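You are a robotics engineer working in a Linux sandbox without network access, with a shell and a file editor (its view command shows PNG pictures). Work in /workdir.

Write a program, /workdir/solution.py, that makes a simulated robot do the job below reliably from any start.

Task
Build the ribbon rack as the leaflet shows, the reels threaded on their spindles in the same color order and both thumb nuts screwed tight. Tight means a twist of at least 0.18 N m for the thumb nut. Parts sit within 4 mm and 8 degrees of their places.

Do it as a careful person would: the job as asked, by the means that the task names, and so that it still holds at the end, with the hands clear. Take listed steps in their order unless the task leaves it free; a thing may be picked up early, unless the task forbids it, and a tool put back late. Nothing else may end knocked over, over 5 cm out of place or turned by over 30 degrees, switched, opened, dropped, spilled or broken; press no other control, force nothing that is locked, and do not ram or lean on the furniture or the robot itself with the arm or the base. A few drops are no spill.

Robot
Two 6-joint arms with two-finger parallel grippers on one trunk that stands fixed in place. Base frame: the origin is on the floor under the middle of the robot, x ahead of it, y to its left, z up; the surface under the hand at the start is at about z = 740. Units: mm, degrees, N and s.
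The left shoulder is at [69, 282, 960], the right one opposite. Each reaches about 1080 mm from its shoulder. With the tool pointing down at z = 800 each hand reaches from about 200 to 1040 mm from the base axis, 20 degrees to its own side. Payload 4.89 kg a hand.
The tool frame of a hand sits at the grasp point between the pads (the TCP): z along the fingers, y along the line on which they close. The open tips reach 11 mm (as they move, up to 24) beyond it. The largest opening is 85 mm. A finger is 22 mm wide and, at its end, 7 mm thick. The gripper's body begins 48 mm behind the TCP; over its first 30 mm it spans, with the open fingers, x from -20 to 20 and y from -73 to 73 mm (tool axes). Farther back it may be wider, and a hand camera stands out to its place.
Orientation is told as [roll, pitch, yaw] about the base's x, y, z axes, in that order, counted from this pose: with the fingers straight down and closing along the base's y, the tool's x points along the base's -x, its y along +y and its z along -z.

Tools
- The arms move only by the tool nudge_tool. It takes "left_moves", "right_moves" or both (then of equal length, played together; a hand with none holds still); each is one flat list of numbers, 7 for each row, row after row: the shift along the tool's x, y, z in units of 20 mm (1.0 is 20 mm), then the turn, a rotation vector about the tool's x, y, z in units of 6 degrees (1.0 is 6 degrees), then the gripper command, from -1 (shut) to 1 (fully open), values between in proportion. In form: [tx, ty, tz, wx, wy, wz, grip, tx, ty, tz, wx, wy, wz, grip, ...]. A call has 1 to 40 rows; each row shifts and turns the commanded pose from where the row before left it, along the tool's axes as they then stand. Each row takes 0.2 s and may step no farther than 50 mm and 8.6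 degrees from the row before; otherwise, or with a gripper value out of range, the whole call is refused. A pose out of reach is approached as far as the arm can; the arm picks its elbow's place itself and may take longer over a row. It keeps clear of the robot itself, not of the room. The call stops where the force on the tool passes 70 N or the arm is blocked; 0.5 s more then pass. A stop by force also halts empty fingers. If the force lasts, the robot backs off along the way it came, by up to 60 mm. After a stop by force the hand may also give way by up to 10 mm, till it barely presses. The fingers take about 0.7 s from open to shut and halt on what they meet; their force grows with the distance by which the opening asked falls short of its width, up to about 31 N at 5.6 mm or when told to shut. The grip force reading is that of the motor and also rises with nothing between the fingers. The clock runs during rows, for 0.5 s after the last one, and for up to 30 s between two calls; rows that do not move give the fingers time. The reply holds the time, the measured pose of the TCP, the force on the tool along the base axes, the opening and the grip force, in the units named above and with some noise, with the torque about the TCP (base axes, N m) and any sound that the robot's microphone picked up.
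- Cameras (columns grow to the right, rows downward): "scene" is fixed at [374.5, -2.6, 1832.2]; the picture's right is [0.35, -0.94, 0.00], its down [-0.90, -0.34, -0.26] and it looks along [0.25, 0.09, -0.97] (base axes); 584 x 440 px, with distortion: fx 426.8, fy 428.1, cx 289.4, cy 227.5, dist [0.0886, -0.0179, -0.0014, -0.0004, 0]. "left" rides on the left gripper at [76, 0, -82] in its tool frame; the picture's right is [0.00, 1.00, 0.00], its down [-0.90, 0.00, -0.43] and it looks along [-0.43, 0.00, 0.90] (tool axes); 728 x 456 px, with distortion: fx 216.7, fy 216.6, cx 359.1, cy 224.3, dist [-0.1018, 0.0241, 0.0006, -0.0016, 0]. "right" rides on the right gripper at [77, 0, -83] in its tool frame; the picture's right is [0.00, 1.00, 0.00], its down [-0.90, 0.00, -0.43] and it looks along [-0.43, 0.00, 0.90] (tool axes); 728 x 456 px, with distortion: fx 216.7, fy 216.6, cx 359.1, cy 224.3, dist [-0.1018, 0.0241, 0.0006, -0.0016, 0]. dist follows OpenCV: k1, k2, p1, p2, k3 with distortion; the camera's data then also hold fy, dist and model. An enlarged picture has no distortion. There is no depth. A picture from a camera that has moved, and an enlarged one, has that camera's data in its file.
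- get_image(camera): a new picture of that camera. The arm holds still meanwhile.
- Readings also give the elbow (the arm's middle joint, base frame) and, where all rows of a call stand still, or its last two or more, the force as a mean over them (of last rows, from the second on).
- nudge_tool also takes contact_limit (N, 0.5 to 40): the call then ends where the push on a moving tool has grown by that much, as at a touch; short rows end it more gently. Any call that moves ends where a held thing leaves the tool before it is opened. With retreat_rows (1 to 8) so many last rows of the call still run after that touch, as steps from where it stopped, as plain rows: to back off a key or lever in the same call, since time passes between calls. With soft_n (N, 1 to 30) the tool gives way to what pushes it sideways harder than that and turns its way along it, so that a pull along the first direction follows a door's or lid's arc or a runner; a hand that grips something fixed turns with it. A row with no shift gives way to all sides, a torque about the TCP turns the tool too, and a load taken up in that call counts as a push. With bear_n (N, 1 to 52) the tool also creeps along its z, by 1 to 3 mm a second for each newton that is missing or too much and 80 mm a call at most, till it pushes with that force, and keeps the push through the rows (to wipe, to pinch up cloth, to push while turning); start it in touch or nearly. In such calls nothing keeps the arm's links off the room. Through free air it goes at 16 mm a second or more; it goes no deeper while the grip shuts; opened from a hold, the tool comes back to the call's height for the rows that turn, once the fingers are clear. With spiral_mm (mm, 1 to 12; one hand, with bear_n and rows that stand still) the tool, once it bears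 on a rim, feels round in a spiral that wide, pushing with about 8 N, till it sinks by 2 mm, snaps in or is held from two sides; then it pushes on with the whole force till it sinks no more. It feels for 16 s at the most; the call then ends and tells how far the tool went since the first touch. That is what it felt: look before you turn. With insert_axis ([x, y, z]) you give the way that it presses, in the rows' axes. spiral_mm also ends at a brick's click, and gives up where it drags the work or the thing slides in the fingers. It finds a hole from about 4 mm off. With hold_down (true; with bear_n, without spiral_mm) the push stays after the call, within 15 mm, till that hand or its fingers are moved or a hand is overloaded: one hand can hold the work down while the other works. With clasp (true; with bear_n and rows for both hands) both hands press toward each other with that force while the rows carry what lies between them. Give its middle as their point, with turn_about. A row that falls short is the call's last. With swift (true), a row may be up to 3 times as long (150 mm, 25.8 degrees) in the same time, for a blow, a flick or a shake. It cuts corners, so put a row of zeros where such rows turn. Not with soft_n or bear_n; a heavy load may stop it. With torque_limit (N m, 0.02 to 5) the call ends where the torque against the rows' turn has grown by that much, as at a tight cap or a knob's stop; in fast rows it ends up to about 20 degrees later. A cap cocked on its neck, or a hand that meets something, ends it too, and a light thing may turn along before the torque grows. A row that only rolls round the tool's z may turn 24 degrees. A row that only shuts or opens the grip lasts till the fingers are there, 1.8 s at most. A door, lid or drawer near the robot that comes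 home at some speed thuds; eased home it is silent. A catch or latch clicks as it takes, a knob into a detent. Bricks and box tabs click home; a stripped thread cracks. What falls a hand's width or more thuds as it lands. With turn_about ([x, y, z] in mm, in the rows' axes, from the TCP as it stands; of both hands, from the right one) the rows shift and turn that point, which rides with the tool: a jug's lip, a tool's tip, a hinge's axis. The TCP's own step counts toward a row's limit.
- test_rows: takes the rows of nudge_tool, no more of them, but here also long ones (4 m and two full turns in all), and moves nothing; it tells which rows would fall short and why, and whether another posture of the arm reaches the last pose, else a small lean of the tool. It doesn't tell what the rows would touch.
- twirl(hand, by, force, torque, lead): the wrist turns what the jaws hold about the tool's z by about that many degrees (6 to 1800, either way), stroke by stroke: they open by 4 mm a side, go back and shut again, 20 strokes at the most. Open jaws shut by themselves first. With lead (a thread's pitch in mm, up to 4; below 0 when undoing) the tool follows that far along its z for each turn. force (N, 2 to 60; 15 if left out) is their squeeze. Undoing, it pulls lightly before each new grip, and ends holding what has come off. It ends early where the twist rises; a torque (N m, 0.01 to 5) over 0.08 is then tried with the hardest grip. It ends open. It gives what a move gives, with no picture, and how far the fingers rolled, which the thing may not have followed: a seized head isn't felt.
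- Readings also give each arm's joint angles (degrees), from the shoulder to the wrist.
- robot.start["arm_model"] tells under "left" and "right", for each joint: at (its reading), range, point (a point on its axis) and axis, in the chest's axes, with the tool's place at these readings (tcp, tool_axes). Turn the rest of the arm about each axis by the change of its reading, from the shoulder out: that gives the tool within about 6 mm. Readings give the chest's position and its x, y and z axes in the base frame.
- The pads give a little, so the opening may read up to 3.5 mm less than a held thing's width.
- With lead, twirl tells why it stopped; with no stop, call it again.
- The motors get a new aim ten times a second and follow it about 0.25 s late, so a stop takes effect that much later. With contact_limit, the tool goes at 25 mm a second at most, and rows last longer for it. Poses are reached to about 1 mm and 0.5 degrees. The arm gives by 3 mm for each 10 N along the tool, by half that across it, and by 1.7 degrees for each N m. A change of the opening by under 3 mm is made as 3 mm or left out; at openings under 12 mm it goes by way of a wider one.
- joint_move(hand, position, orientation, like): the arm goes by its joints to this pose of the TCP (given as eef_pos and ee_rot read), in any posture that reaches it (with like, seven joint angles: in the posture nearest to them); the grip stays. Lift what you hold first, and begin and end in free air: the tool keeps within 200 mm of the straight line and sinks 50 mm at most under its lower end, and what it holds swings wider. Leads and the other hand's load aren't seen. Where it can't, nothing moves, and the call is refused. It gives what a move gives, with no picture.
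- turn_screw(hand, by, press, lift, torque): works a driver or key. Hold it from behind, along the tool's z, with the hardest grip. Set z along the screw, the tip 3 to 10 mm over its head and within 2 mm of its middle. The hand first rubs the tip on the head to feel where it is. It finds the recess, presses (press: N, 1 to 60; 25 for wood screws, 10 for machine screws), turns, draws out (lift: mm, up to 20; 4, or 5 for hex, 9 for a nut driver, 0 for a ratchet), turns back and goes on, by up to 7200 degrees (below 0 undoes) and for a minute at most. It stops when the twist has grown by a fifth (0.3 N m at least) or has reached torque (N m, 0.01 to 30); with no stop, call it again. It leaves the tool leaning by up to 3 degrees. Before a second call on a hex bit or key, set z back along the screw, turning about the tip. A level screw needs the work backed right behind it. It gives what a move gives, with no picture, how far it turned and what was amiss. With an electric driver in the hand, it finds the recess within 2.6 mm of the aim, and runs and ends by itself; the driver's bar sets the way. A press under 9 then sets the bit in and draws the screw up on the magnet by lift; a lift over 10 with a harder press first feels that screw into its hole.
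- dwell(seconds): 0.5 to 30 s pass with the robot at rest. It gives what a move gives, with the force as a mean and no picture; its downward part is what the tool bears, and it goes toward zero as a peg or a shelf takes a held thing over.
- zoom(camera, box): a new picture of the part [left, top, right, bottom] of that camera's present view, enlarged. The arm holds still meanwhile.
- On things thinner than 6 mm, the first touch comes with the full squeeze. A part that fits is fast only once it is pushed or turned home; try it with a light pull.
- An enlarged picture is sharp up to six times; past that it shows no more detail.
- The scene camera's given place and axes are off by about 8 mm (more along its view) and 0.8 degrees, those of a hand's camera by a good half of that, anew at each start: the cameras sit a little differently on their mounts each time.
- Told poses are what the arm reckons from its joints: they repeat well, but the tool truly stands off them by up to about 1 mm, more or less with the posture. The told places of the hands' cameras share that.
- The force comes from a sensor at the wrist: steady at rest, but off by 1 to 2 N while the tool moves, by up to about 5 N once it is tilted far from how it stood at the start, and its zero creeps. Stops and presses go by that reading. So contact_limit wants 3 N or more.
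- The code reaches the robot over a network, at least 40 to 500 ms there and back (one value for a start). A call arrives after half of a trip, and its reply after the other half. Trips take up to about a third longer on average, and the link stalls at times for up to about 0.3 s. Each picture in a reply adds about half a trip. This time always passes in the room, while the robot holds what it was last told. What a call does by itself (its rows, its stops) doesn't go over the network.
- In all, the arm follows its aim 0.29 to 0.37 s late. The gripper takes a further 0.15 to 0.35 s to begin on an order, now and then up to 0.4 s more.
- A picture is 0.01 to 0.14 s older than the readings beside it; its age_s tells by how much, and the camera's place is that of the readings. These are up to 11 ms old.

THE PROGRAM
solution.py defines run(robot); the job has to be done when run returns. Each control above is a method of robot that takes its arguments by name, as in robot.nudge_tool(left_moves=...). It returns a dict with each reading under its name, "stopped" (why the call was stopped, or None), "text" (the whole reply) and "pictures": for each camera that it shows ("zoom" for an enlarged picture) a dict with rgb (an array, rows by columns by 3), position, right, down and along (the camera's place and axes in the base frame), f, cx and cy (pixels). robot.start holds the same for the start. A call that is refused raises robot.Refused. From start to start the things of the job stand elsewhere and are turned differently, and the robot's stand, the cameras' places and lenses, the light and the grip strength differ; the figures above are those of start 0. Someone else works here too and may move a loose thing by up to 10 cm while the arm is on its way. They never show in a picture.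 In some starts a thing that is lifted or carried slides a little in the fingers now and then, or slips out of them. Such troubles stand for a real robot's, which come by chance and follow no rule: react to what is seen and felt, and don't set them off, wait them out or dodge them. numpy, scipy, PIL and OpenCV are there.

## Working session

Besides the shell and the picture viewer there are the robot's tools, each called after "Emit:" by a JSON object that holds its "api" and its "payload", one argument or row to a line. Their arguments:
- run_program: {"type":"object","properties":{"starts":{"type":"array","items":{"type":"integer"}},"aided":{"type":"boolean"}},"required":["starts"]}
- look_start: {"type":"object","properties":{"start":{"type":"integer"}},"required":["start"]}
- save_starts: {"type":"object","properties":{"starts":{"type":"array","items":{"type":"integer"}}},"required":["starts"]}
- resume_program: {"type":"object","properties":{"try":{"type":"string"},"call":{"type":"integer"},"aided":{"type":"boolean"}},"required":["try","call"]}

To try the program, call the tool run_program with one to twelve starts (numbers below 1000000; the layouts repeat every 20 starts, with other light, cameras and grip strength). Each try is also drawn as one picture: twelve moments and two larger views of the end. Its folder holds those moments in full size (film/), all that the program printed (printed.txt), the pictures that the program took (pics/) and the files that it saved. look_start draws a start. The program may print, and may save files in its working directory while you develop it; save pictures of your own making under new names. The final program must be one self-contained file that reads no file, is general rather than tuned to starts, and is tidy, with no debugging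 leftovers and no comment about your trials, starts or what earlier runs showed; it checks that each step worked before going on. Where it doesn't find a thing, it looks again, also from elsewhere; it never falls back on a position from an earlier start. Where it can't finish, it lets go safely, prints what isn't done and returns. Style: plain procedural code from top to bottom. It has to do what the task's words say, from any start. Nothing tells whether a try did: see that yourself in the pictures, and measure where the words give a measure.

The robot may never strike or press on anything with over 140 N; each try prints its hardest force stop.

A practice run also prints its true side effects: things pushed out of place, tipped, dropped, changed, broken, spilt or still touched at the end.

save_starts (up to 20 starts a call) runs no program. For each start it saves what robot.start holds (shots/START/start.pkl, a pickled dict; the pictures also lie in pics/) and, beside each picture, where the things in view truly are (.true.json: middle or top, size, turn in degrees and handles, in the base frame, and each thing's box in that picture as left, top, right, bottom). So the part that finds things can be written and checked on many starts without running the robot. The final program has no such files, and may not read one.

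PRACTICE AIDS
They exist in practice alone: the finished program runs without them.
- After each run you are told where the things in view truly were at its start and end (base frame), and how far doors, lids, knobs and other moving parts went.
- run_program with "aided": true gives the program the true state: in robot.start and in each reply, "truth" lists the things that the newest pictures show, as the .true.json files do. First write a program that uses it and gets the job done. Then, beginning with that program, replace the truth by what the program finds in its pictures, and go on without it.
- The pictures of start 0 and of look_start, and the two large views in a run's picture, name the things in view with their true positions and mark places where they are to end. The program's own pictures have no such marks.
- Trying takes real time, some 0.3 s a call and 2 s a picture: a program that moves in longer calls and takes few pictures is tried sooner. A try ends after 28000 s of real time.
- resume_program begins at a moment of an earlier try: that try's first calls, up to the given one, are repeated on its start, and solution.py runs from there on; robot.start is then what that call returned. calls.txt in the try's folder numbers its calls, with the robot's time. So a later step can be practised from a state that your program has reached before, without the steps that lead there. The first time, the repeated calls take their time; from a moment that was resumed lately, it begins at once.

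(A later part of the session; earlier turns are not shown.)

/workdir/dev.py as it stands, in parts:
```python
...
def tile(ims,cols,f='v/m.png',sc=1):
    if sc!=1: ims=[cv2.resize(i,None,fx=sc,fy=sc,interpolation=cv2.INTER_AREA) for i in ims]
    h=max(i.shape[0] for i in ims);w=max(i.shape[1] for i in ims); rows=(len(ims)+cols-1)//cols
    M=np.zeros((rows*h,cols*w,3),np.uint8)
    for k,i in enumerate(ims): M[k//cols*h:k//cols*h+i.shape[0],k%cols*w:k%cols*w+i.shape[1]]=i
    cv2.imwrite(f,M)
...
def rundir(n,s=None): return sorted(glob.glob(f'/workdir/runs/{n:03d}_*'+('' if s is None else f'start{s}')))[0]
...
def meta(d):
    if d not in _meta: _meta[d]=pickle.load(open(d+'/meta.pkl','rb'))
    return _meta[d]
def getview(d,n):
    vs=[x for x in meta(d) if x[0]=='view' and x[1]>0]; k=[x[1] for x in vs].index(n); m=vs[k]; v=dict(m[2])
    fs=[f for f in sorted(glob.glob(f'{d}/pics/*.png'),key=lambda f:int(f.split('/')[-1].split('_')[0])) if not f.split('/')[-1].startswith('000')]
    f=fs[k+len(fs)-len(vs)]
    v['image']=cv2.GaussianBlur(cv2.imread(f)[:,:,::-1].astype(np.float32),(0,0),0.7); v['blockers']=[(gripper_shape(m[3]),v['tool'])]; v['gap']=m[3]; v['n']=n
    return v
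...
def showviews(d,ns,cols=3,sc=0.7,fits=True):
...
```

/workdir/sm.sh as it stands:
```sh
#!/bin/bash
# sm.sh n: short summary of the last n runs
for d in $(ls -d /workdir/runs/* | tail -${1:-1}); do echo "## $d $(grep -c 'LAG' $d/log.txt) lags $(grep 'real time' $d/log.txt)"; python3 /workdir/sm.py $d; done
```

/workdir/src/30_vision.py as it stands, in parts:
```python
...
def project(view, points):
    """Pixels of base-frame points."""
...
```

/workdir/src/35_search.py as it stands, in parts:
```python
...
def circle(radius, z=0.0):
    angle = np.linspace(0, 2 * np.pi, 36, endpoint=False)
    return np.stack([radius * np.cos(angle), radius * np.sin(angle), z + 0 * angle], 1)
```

```bash
cd /workdir && ./sm.sh 4 | cut -c1-1500
```

```text
## /workdir/runs/032_start202 4 lags [315 906s] real time 695.970587015152
0:are  | 40:side h0.59  | 69:side DROP+14+69+88 <<83 the side left hand>> 91:None(side@749,19,820) 96:None(side@741,18,851) 101:None(side@746,19,834) 106:None(side@746,19,830) S*16 <<142 no side was found>> 149:None(side@749,18,834) 154:None(side@747,19,828) S*8 178:None(side@746,18,833) S*4 191:None(side@498,-322,824) S*4 <<200 no side was found>> S*8 227:None(side@746,17,834) 232:None(side@753,18,843) 237:None(side@749,19,830) S*8 <<254 no side was found>> 261:None(side@746,19,834) 266:None(side@755,20,852) 271:None(side@746,19,834) 276:None(side@750,19,829) S*16 <<314 no side was found>>  | RuntimeError: dev limit
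## /workdir/runs/032_start206 21 lags [574 1555s] real time 911.589465379715
0:are  | 40:side h0.89  | 64:side h1.12  | 90:spindle (thud) DROP-110+83+125 <<115 the spindle left hand>> h-0.27  | 242:spindle h0.04  | 380:keeper h0.17  | 412:keeper h0.54  | 443:nut (thud) <<459 the nut right hand>> 469:tip_over h0.21 tw920 tw900 tw102T  | 503:nut h-0.02 tw920 tw900 tw102T  | 540:hoop 560:held(hoop 1.0 TE5.7) 562:held(hoop 1.0 TE5.9) 564:held(hoop 1.0 TE5.7) 566:held(hoop 1.0 TE6.1) h-2.98
## /workdir/runs/032_start209 8 lags [420 922s] real time 469.08641624450684
0:are  | 40:side (thud) DROP+57-0+181 <<52 the side left hand>> 59:None(side@691,50,821) 81:hand_over h0.33  | 99:side (thud) DROP+13+68+154 <<113 the side left hand>> h0.37  | 139:spindle DROP-87+264+124 <<151 the spindle left hand>> 158:None(spindle@548,315,766) <<166 the fingers met something on the way to the spindle>> (thud) DROP-171-61+118 <<252 the reel right hand>> 259:None(reel/pink@464,-8,771) h0.41  | 329:spindle <<339 the fingers met something on the way to the spindle>> <<350 the fingers met something on the way to the spindle>> <<361 the fingers met something on the way to the spindle>> <<372 the fingers met something on the way to the spindle>> <<383 the fingers met something on the way to the spindle>> <<394 the fingers met something on the way to the spindle>> <<405 the fingers met something on the way to the spindle>> <<416 the fingers met something on the way to the spindle>>
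## /workdir/runs/032_start213 26 lags [1121 2750s] real time 2260.202936410904
0:are  | 40:side h0.23  | 68:side h0.3  | 94:spindle 173:held(spindle 0.87 TE2.4) <<189 the reel is no longer where it was>> 198:None(reel/black@583,-321,770) h0.23  | 242:spindle h0.61  | 376:keeper h-0.11  | 404:keeper DROP+54+9+182 <<418 the keeper left hand>> 425:None(keeper@790,60,761) 430:None(keeper@589,240,761) 435:None(keeper@589,231,764) 440:None(keeper@589,239,764) 447:None(keeper@915,-368,759) S 454:None(keeper@799,141,786) 459:None(keeper@652,51,790) 464:None(keeper@765,141,767) S 476:None(keeper@504,-178,776) 481:None(keeper@706,-44,782) <<483 the right hand did not get there: stopped in row 8 (right hand): the arm was block>> 490:None(keeper@589,240,764) 495:None(keeper@589,239,764) 500:None(keeper@589,238,769) 505:None(keeper@652,51,791) 510:None(keeper@765,141,778) S 517:None(keeper@760,138,801) 522:None(keeper@755,-34,788) 527:None(keeper@763,-32,778) S 538:None(keeper@793,-33,778) 543:None(keeper@762,-38,786) 548:None(keeper@765,142,765) S 555:None(keeper@658,15,786) 560:None(keeper@761,138,801) 565:None(keeper@760,137,802) S 572:None(keeper@706,155,798) 577:None(keeper@719,140,786) <<578 the right hand did not get there: stopped in row 7 (right hand): the arm was block>> 585:None(keeper@589,240,764) 590:None(keeper@589,240,764) 595:None(keeper@589,239,764) 600:None(keeper@754,140,800) 605:None(keeper@760,138,801) S 612:None(keeper@760,138,802) 617:None(keeper@652,51,790) 622:None(keeper@820,138,790) S 631:None(keeper@815,18,778) 637:None(keeper@500,-180,76
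```

```bash
cd /workdir && grep -E "^\[(33[0-9]|34[0-9]|350) " runs/032_start209/log.txt | cut -c1-230 | head -5; grep -B2 "forearm" runs/032_start213/log.txt | grep -v SETB | cut -c1-200 | head -8; grep -E "^\[(55[0-9]|56[0-9]|57[0-2]) " runs/032_start206/log.txt | cut -c1-150; cat > t10.py <<'E'
from dev import *
d=rundir(32,209); e=rundir(32,213); f=rundir(32,206)
V=lambda d,a,b:[m[1] for m in meta(d) if m[0]=='view' and a<=m[1]<=b]
print(V(d,330,340),V(e,419,426),V(f,548,562))
showviews(d,V(d,330,340)+[(e,n) for n in V(e,419,426)]+[(f,n) for n in V(f,548,562)][-4:][:2]+[(f,560)],cols=3,sc=0.7)
E
python3 t10.py
```

```text
[333 742s] examine left spindle@581,311,758 t0 0.76 -> ('spindle@581,311,758 t0 0.87', 0.86, 'TE', '[0.4 1.  1.3]')
[334 747s] LAG left 3.9 [581.43 311.03 815.68  -0.     0.04   6.49] [578.2  310.   817.5    0.08   0.31   7.  ]
[335 749s] LAG left 3.9 [581.43 311.03 815.68  -0.     0.04   6.49] [578.2  310.   817.5    0.08   0.31   7.  ]
[339 756s]   call nudge_tool left {'contact_limit': 6} [582.1, 310.6, 786.1] F [0.6, -0.6, 1.0] M [0.09, 0.03, 0.01] gap 30.1 | stopped in row 7 (left hand): touch; the commanded pose now lies on the row's line, as far along as th
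[339 756s] SETBACK the fingers met something on the way to the spindle
[476 934s] examine left keeper@504,-178,776 t23 0.63 -> None
[481 946s] examine left keeper@706,-44,782 t18 0.60 -> None
[483 959s]   call nudge_tool right {} [428.5, -484.2, 987.6] F [-0.5, 0.4, 0.5] M [-0.03, -0.07, 0.0] gap 72.5 | the right forearm leant on something, up to 31 N / stops so far: 1 / stopped in row 8 (
--
[575 1217s]   call nudge_tool left {} [791.8, 124.6, 882.9] F [0.2, 0.0, 0.7] M [0.02, 0.06, 0.02] gap 34.7 | stops so far: 1
[577 1217s] examine left keeper@719,140,786 t0 0.56 -> None
[578 1230s]   call nudge_tool right {} [430.7, -485.4, 989.2] F [0.0, 0.7, -0.1] M [-0.09, 0.01, 0.01] gap 72.5 | the right forearm leant on something, up to 47 N / stops so far: 2 / stopped in row 7 
--
[550 1499s] pick left hoop@486,185,798 t0 0.84 [485.6  185.41 797.7    0.15   0.04  90.08] gap 6.0 share 1.0
[554 1508s] measure_held left hoop [   0.33    0.24  -16.36   -0.43   -1.52 -179.92] 1.0 TE [ 0.2  0.3 -0.1]
[557 1516s] find_base [635.44   1.19 769.33   0.     0.     0.1 ] 0.98
[560 1523s] measure_held left hoop [   0.04    1.08  -16.35   -0.55   -4.22 -179.53] 1.0 TE [ 0.1  0.1 -5.7]
[562 1526s] measure_held left hoop [  -0.26    1.01  -16.62   -0.63   -4.12 -179.46] 1.0 TE [ 0.4  1.  -5.9]
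[564 1529s] measure_held left hoop [  -0.07    1.04  -16.47   -0.61   -3.87 -179.37] 1.0 TE [ 0.1  0.3 -5.7]
[566 1532s] measure_held left hoop [  -0.      1.11  -16.3    -0.57   -4.07 -179.49] 1.0 TE [ 0.7  0.7 -6.1]
[566 1532s] line_up left err [-0.04  0.61  0.02] [-0.04  0.5  -0.23]
[567 1537s]   call nudge_tool left {'contact_limit': 5.0} [560.3, 1.7, 814.6] F [2.0, -0.4, 0.2] M [-0.05, 0.02, 0.0] gap 5.5 | 
[567 1537s] lower high -2.98
[331, 333, 337] [422, 424, 425] [553, 554, 557, 560, 562]
```

View /workdir/v/m.png

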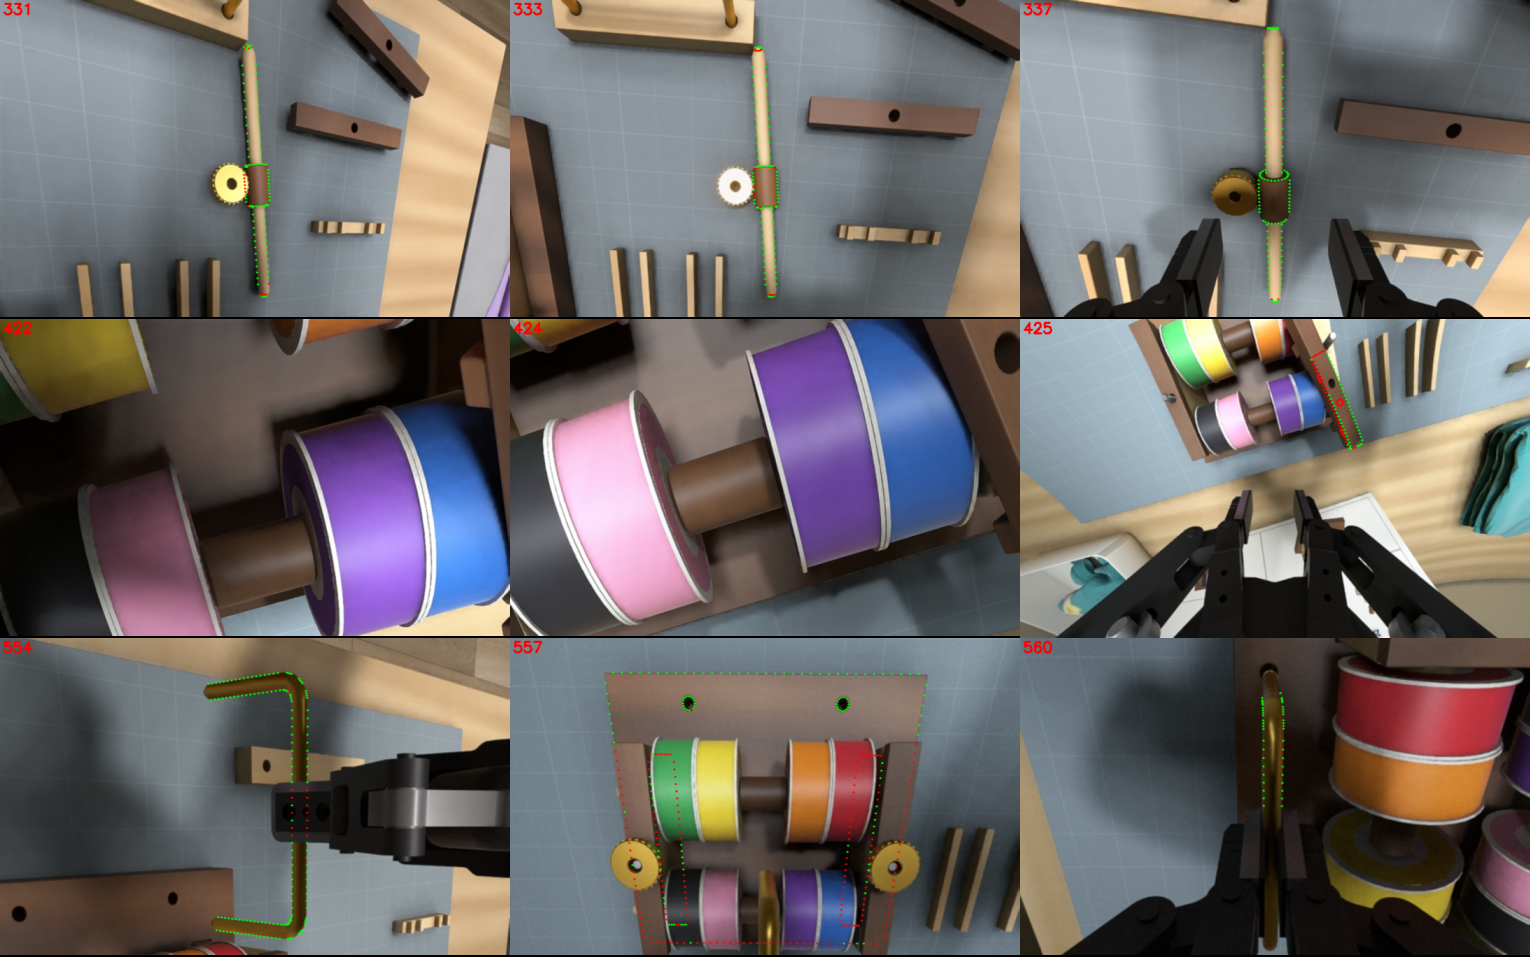

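```bash
cd /workdir && grep "forearm" runs/032_start213/log.txt | grep -v SETB | cut -c1-110; grep -E "^(483|482|578) " runs/032_start213/calls.txt | cut -c1-200; cat > t10.py <<'E'
from dev import *
d=rundir(32,213)
v=getview(d,20); im=np.clip(v['image']*1.4,0,255).astype(np.uint8)[:,:,::-1].copy()
for y in range(-800,-399,100):
    for z,c in ((740,(0,255,0)),(0,(0,0,255))):
        p=project(v,np.array([(x,y,z) for x in range(0,1100,20)],float))
        for q in p: cv2.circle(im,tuple(q.astype(int)),1,c,-1)
        cv2.putText(im,str(y),tuple(p[35 if z else 10].astype(int)),0,0.4,c,1)
f=sorted(glob.glob(d+'/film/*'))
tile([im,cv2.resize(cv2.imread(f[6]),(608,456))],2)
print(f[6])
E
python3 t10.py
```

```text
[483 959s]   call nudge_tool right {} [428.5, -484.2, 987.6] F [-0.5, 0.4, 0.5] M [-0.03, -0.07, 0.0] gap 72.5
[578 1230s]   call nudge_tool right {} [430.7, -485.4, 989.2] F [0.0, 0.7, -0.1] M [-0.09, 0.01, 0.01] gap 72.
[791 1836s]   call nudge_tool right {} [430.0, -485.7, 988.1] F [0.3, 0.9, 0.6] M [-0.13, 0.06, 0.01] gap 72.5
[840 1974s]   call nudge_tool right {} [430.0, -484.8, 987.8] F [0.1, 0.8, 0.8] M [-0.12, 0.02, 0.02] gap 72.5
[873 2062s]   call nudge_tool right {} [430.4, -484.2, 988.9] F [0.3, 1.3, 0.6] M [-0.18, 0.08, 0.01] gap 72.5
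[1086 2663s]   call nudge_tool right {} [430.3, -484.8, 988.6] F [0.5, 0.4, 0.9] M [-0.06, 0.09, 0.02] gap 72.
[1117 2743s]   call nudge_tool right {} [430.4, -485.0, 989.2] F [-0.1, 0.5, 0.7] M [-0.07, 0.01, 0.0] gap 72.
482 956.0 s nudge_tool
483 958.8 s nudge_tool
578 1229.8 s nudge_tool
/workdir/runs/032_start213/film/06_893s.png
```

View /workdir/v/m.png

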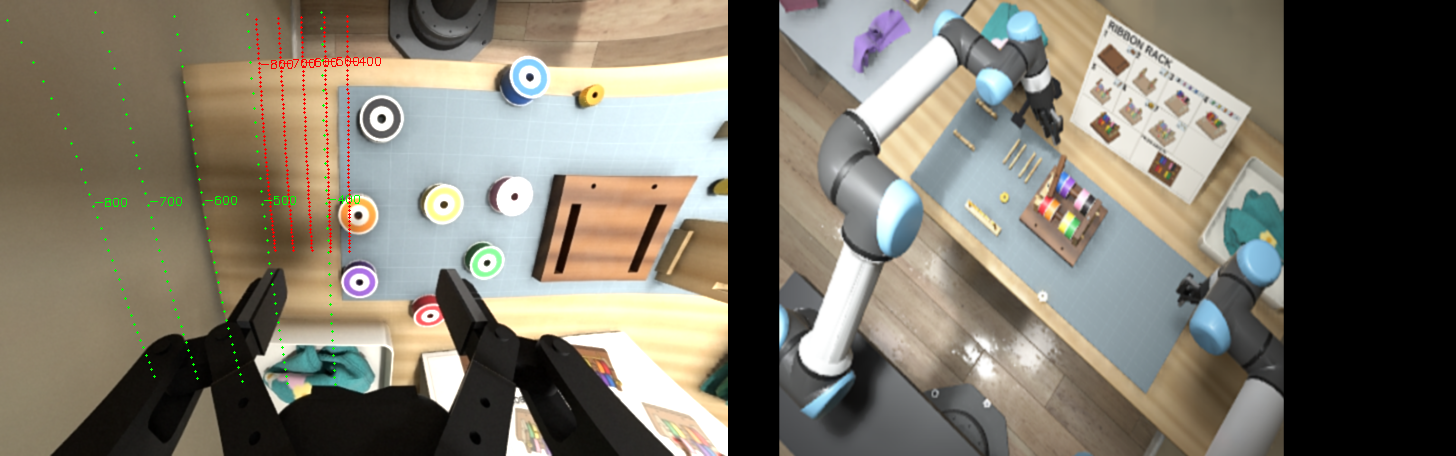

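```bash
cd /workdir && wc -l src/*.py && cat src/00_head.py src/10_geometry.py src/25_design.py
```

```text
    8 src/00_head.py
   59 src/10_geometry.py
  110 src/20_shapes.py
   63 src/25_design.py
  195 src/30_vision.py
   69 src/35_search.py
  221 src/40_motion.py
  394 src/50_survey.py
  203 src/60_handling.py
  289 src/70_steps.py
   61 src/90_run.py
  130 src/dbg.py
   12 src/x_gather.py
   47 src/x_lib.py
 1861 total
"""Builds the ribbon rack of the leaflet: sides, two loaded spindles, keeper strips, thumb nuts, guide hoop.

Lengths are in mm, angles in degrees, forces in N; poses are 4x4 matrices in the robot's base frame.
"""
import cv2
import numpy as np
from scipy.optimize import least_squares, linear_sum_assignment
from scipy.spatial.transform import Rotation


# ---------------------------------------------------------------- geometry

def frame(position=(0, 0, 0), turn=(0, 0, 0)):
    """A 4x4 pose from a position and a rotation vector in degrees."""
    T = np.eye(4)
    T[:3, :3] = cv2.Rodrigues(np.radians(np.array(turn, float)))[0]
    T[:3, 3] = position
    return T


def shift(x=0.0, y=0.0, z=0.0):
    return frame((x, y, z))


def spin(x=0.0, y=0.0, z=0.0):
    return frame(turn=(x, y, z))


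def about(point, turn):
    """A turn about this point."""
    return frame(point, turn) @ frame(-np.asarray(point))


def inverse(T):
    return np.linalg.inv(T)


def apply(T, points):
    return np.asarray(points, float) @ T[:3, :3].T + T[:3, 3]


def turn_of(T):
    """The rotation vector of a pose, in degrees."""
    return np.degrees(Rotation.from_matrix(T[:3, :3]).as_rotvec())


def yaw_of(T):
    return np.degrees(np.arctan2(T[1, 0], T[0, 0]))


def unit(v):
    return v / np.maximum(np.linalg.norm(v, axis=-1, keepdims=True), 1e-9)


def distance(A, B):
    return np.linalg.norm(A[:3, 3] - B[:3, 3])


def turned_onto(a, b):
    """The least rotation that takes direction a to direction b."""
    axis = np.cross(a, b)
    return frame(turn=unit(axis) * np.degrees(np.arctan2(np.linalg.norm(axis), np.dot(a, b))))


def hand_pose(position, yaw=0.0, pitch=0.0):
    """A tool pose that points down; a positive pitch leans its tip toward its camera's side."""
    return frame(position, (0, 0, yaw)) @ spin(y=pitch + 180)

# The leaflet: the colours on each spindle from left to right.
COLOUR_ORDER = {"back": ("blue", "purple", "pink", "black"), "front": ("red", "orange", "yellow", "green")}

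# Each ribbon's red, green and blue as shares of its reel's white.
RIBBONS = {"blue": (0.28, 0.48, 0.88), "purple": (0.51, 0.34, 0.77), "pink": (0.98, 0.64, 0.82),
           "black": (0.22, 0.22, 0.23), "red": (0.82, 0.26, 0.29), "orange": (0.96, 0.58, 0.23),
           "yellow": (0.98, 0.88, 0.29), "green": (0.31, 0.66, 0.39)}

# Places in the base's frame, and in a side's frame.
SIDE_PLACES = {"left": shift(13.5, 69, 54), "right": shift(13.5, -69, 54)}
SPINDLE_PLACES = {"back": frame((49.5, 0, 34.5), (0, 0, 90)), "front": frame((-22.5, 0, 34.5), (0, 0, 90))}
HOOP_PLACE = frame((-72.5, 0, 32), (0, 0, 90))
KEEPER_PLACE = shift(z=9)
NUT_PLACE = shift(z=23)

# The turn from a spindle's frame to that of a reel before its -x end.
OUTWARD = spin(y=-90)

# The turns after which a long part and a round one look the same.
EITHER_WAY = [np.eye(4), spin(z=180)]
ANY_WAY = [spin(z=yaw) for yaw in range(0, 360, 15)]

# How a part is gripped, by the turn about its x that the hand comes from (0: from its top):
# its width, the opening that goes round it, and where the fingertips go.
GRIPS = {"side": {0: (16, 30, (0, 0, -32)), -90: (72, 83, (48, -6, -36))},
         "keeper": {0: (16, 25, (0, 0, -8)), -90: (15.5, 26, (39, -6, -7.7)), 180: (16, 26, (26, 0, -1.5))},
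         "hoop": {0: (6, 20, (0, 0, -8)), -90: (6, 20, (31, -2.5, 0))},
         "nut": {0: (26, 35, (0, 0, -9)), 180: (26, 35, (0, 0, -1.5))},
         "spindle": {0: (18, 30, (0, 0, -12))}, "reel": {0: (56, 67, (0, 0, -16))}}

# How a part may rest, the usual way first: its attitude, the height over the mat at which its outline is
# sought, the band of heights that this outline spans, and the turns to try.
ALL_ROUND, HALF_ROUND = range(0, 360, 4), range(0, 180, 4)
STANCES = {
    "reel": [(np.eye(4), 22, 1.5, [0]), (shift(y=-11) @ spin(x=90), 28, 30, range(0, 180, 8))],
    "nut": [(np.eye(4), 14, 1.5, [0]), (shift(z=-9.4) @ spin(x=180), 9.4, 1.5, [0]),
            (shift(y=-7) @ spin(x=90), 13, 15, range(0, 180, 10))],
    "side": [(np.eye(4), 72, 1.5, HALF_ROUND), (shift(0, -36, -8) @ spin(x=90), 16, 1.5, ALL_ROUND)],
    "spindle": [(np.eye(4), 17, 1.5, range(0, 180, 2)), (np.eye(4), 9, 1.5, range(0, 180, 2))],
    "hoop": [(np.eye(4), 50, 1.5, range(0, 180, 3)), (shift(y=-25) @ spin(x=90), 3, 1.5, ALL_ROUND)],
    "keeper": [(np.eye(4), 15.5, 1.5, HALF_ROUND), (shift(0, -8, -8) @ spin(x=90), 16, 1.5, ALL_ROUND),
               (shift(z=-9) @ spin(x=180), 9, 1.5, HALF_ROUND)],
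}

# How unsure the shifts and turns of a resting part are, if it is level and if it may lean on something.
LEVEL, LEANING = (3, 3, 0.4, 0.3, 0.3, 2), (3, 3, 4, 6, 5, 2)

# The holders that the sides, the spindles and the hoop come in, in these parts' frames.
HOLDERS = {"side": make_shape([((-42, -15, -72), (42, 15, -59))]),
           "spindle": make_shape([((s * 49, -14, -17), (s * 61, 14, 3)) for s in (-1, 1)]),
           "hoop": make_shape([((-63, -11, -50), (63, 11, -33))])}

# The twist (N m) to which the thumb nuts are screwed down, and how many setbacks in a row end the job.
TIGHTENING = 0.25
PATIENCE = 7

# How far to the right of the base's middle a forearm may go without nearing the wall.
ELBOW_ROOM = 570

# Where to look for parts, from the base's middle: at first with each hand, and then for a part that is missing.
FIRST_SPOTS = {"right": [(-90, 0), (-90, -200), (-90, -400), (110, -310)], "left": [(-90, 200), (-90, 380)]}
SEARCH_SPOTS = [(x, y) for x in (-90, 110, -200) for y in (-400, -200, 0, 200, 400)] + [(0, 520)]
```

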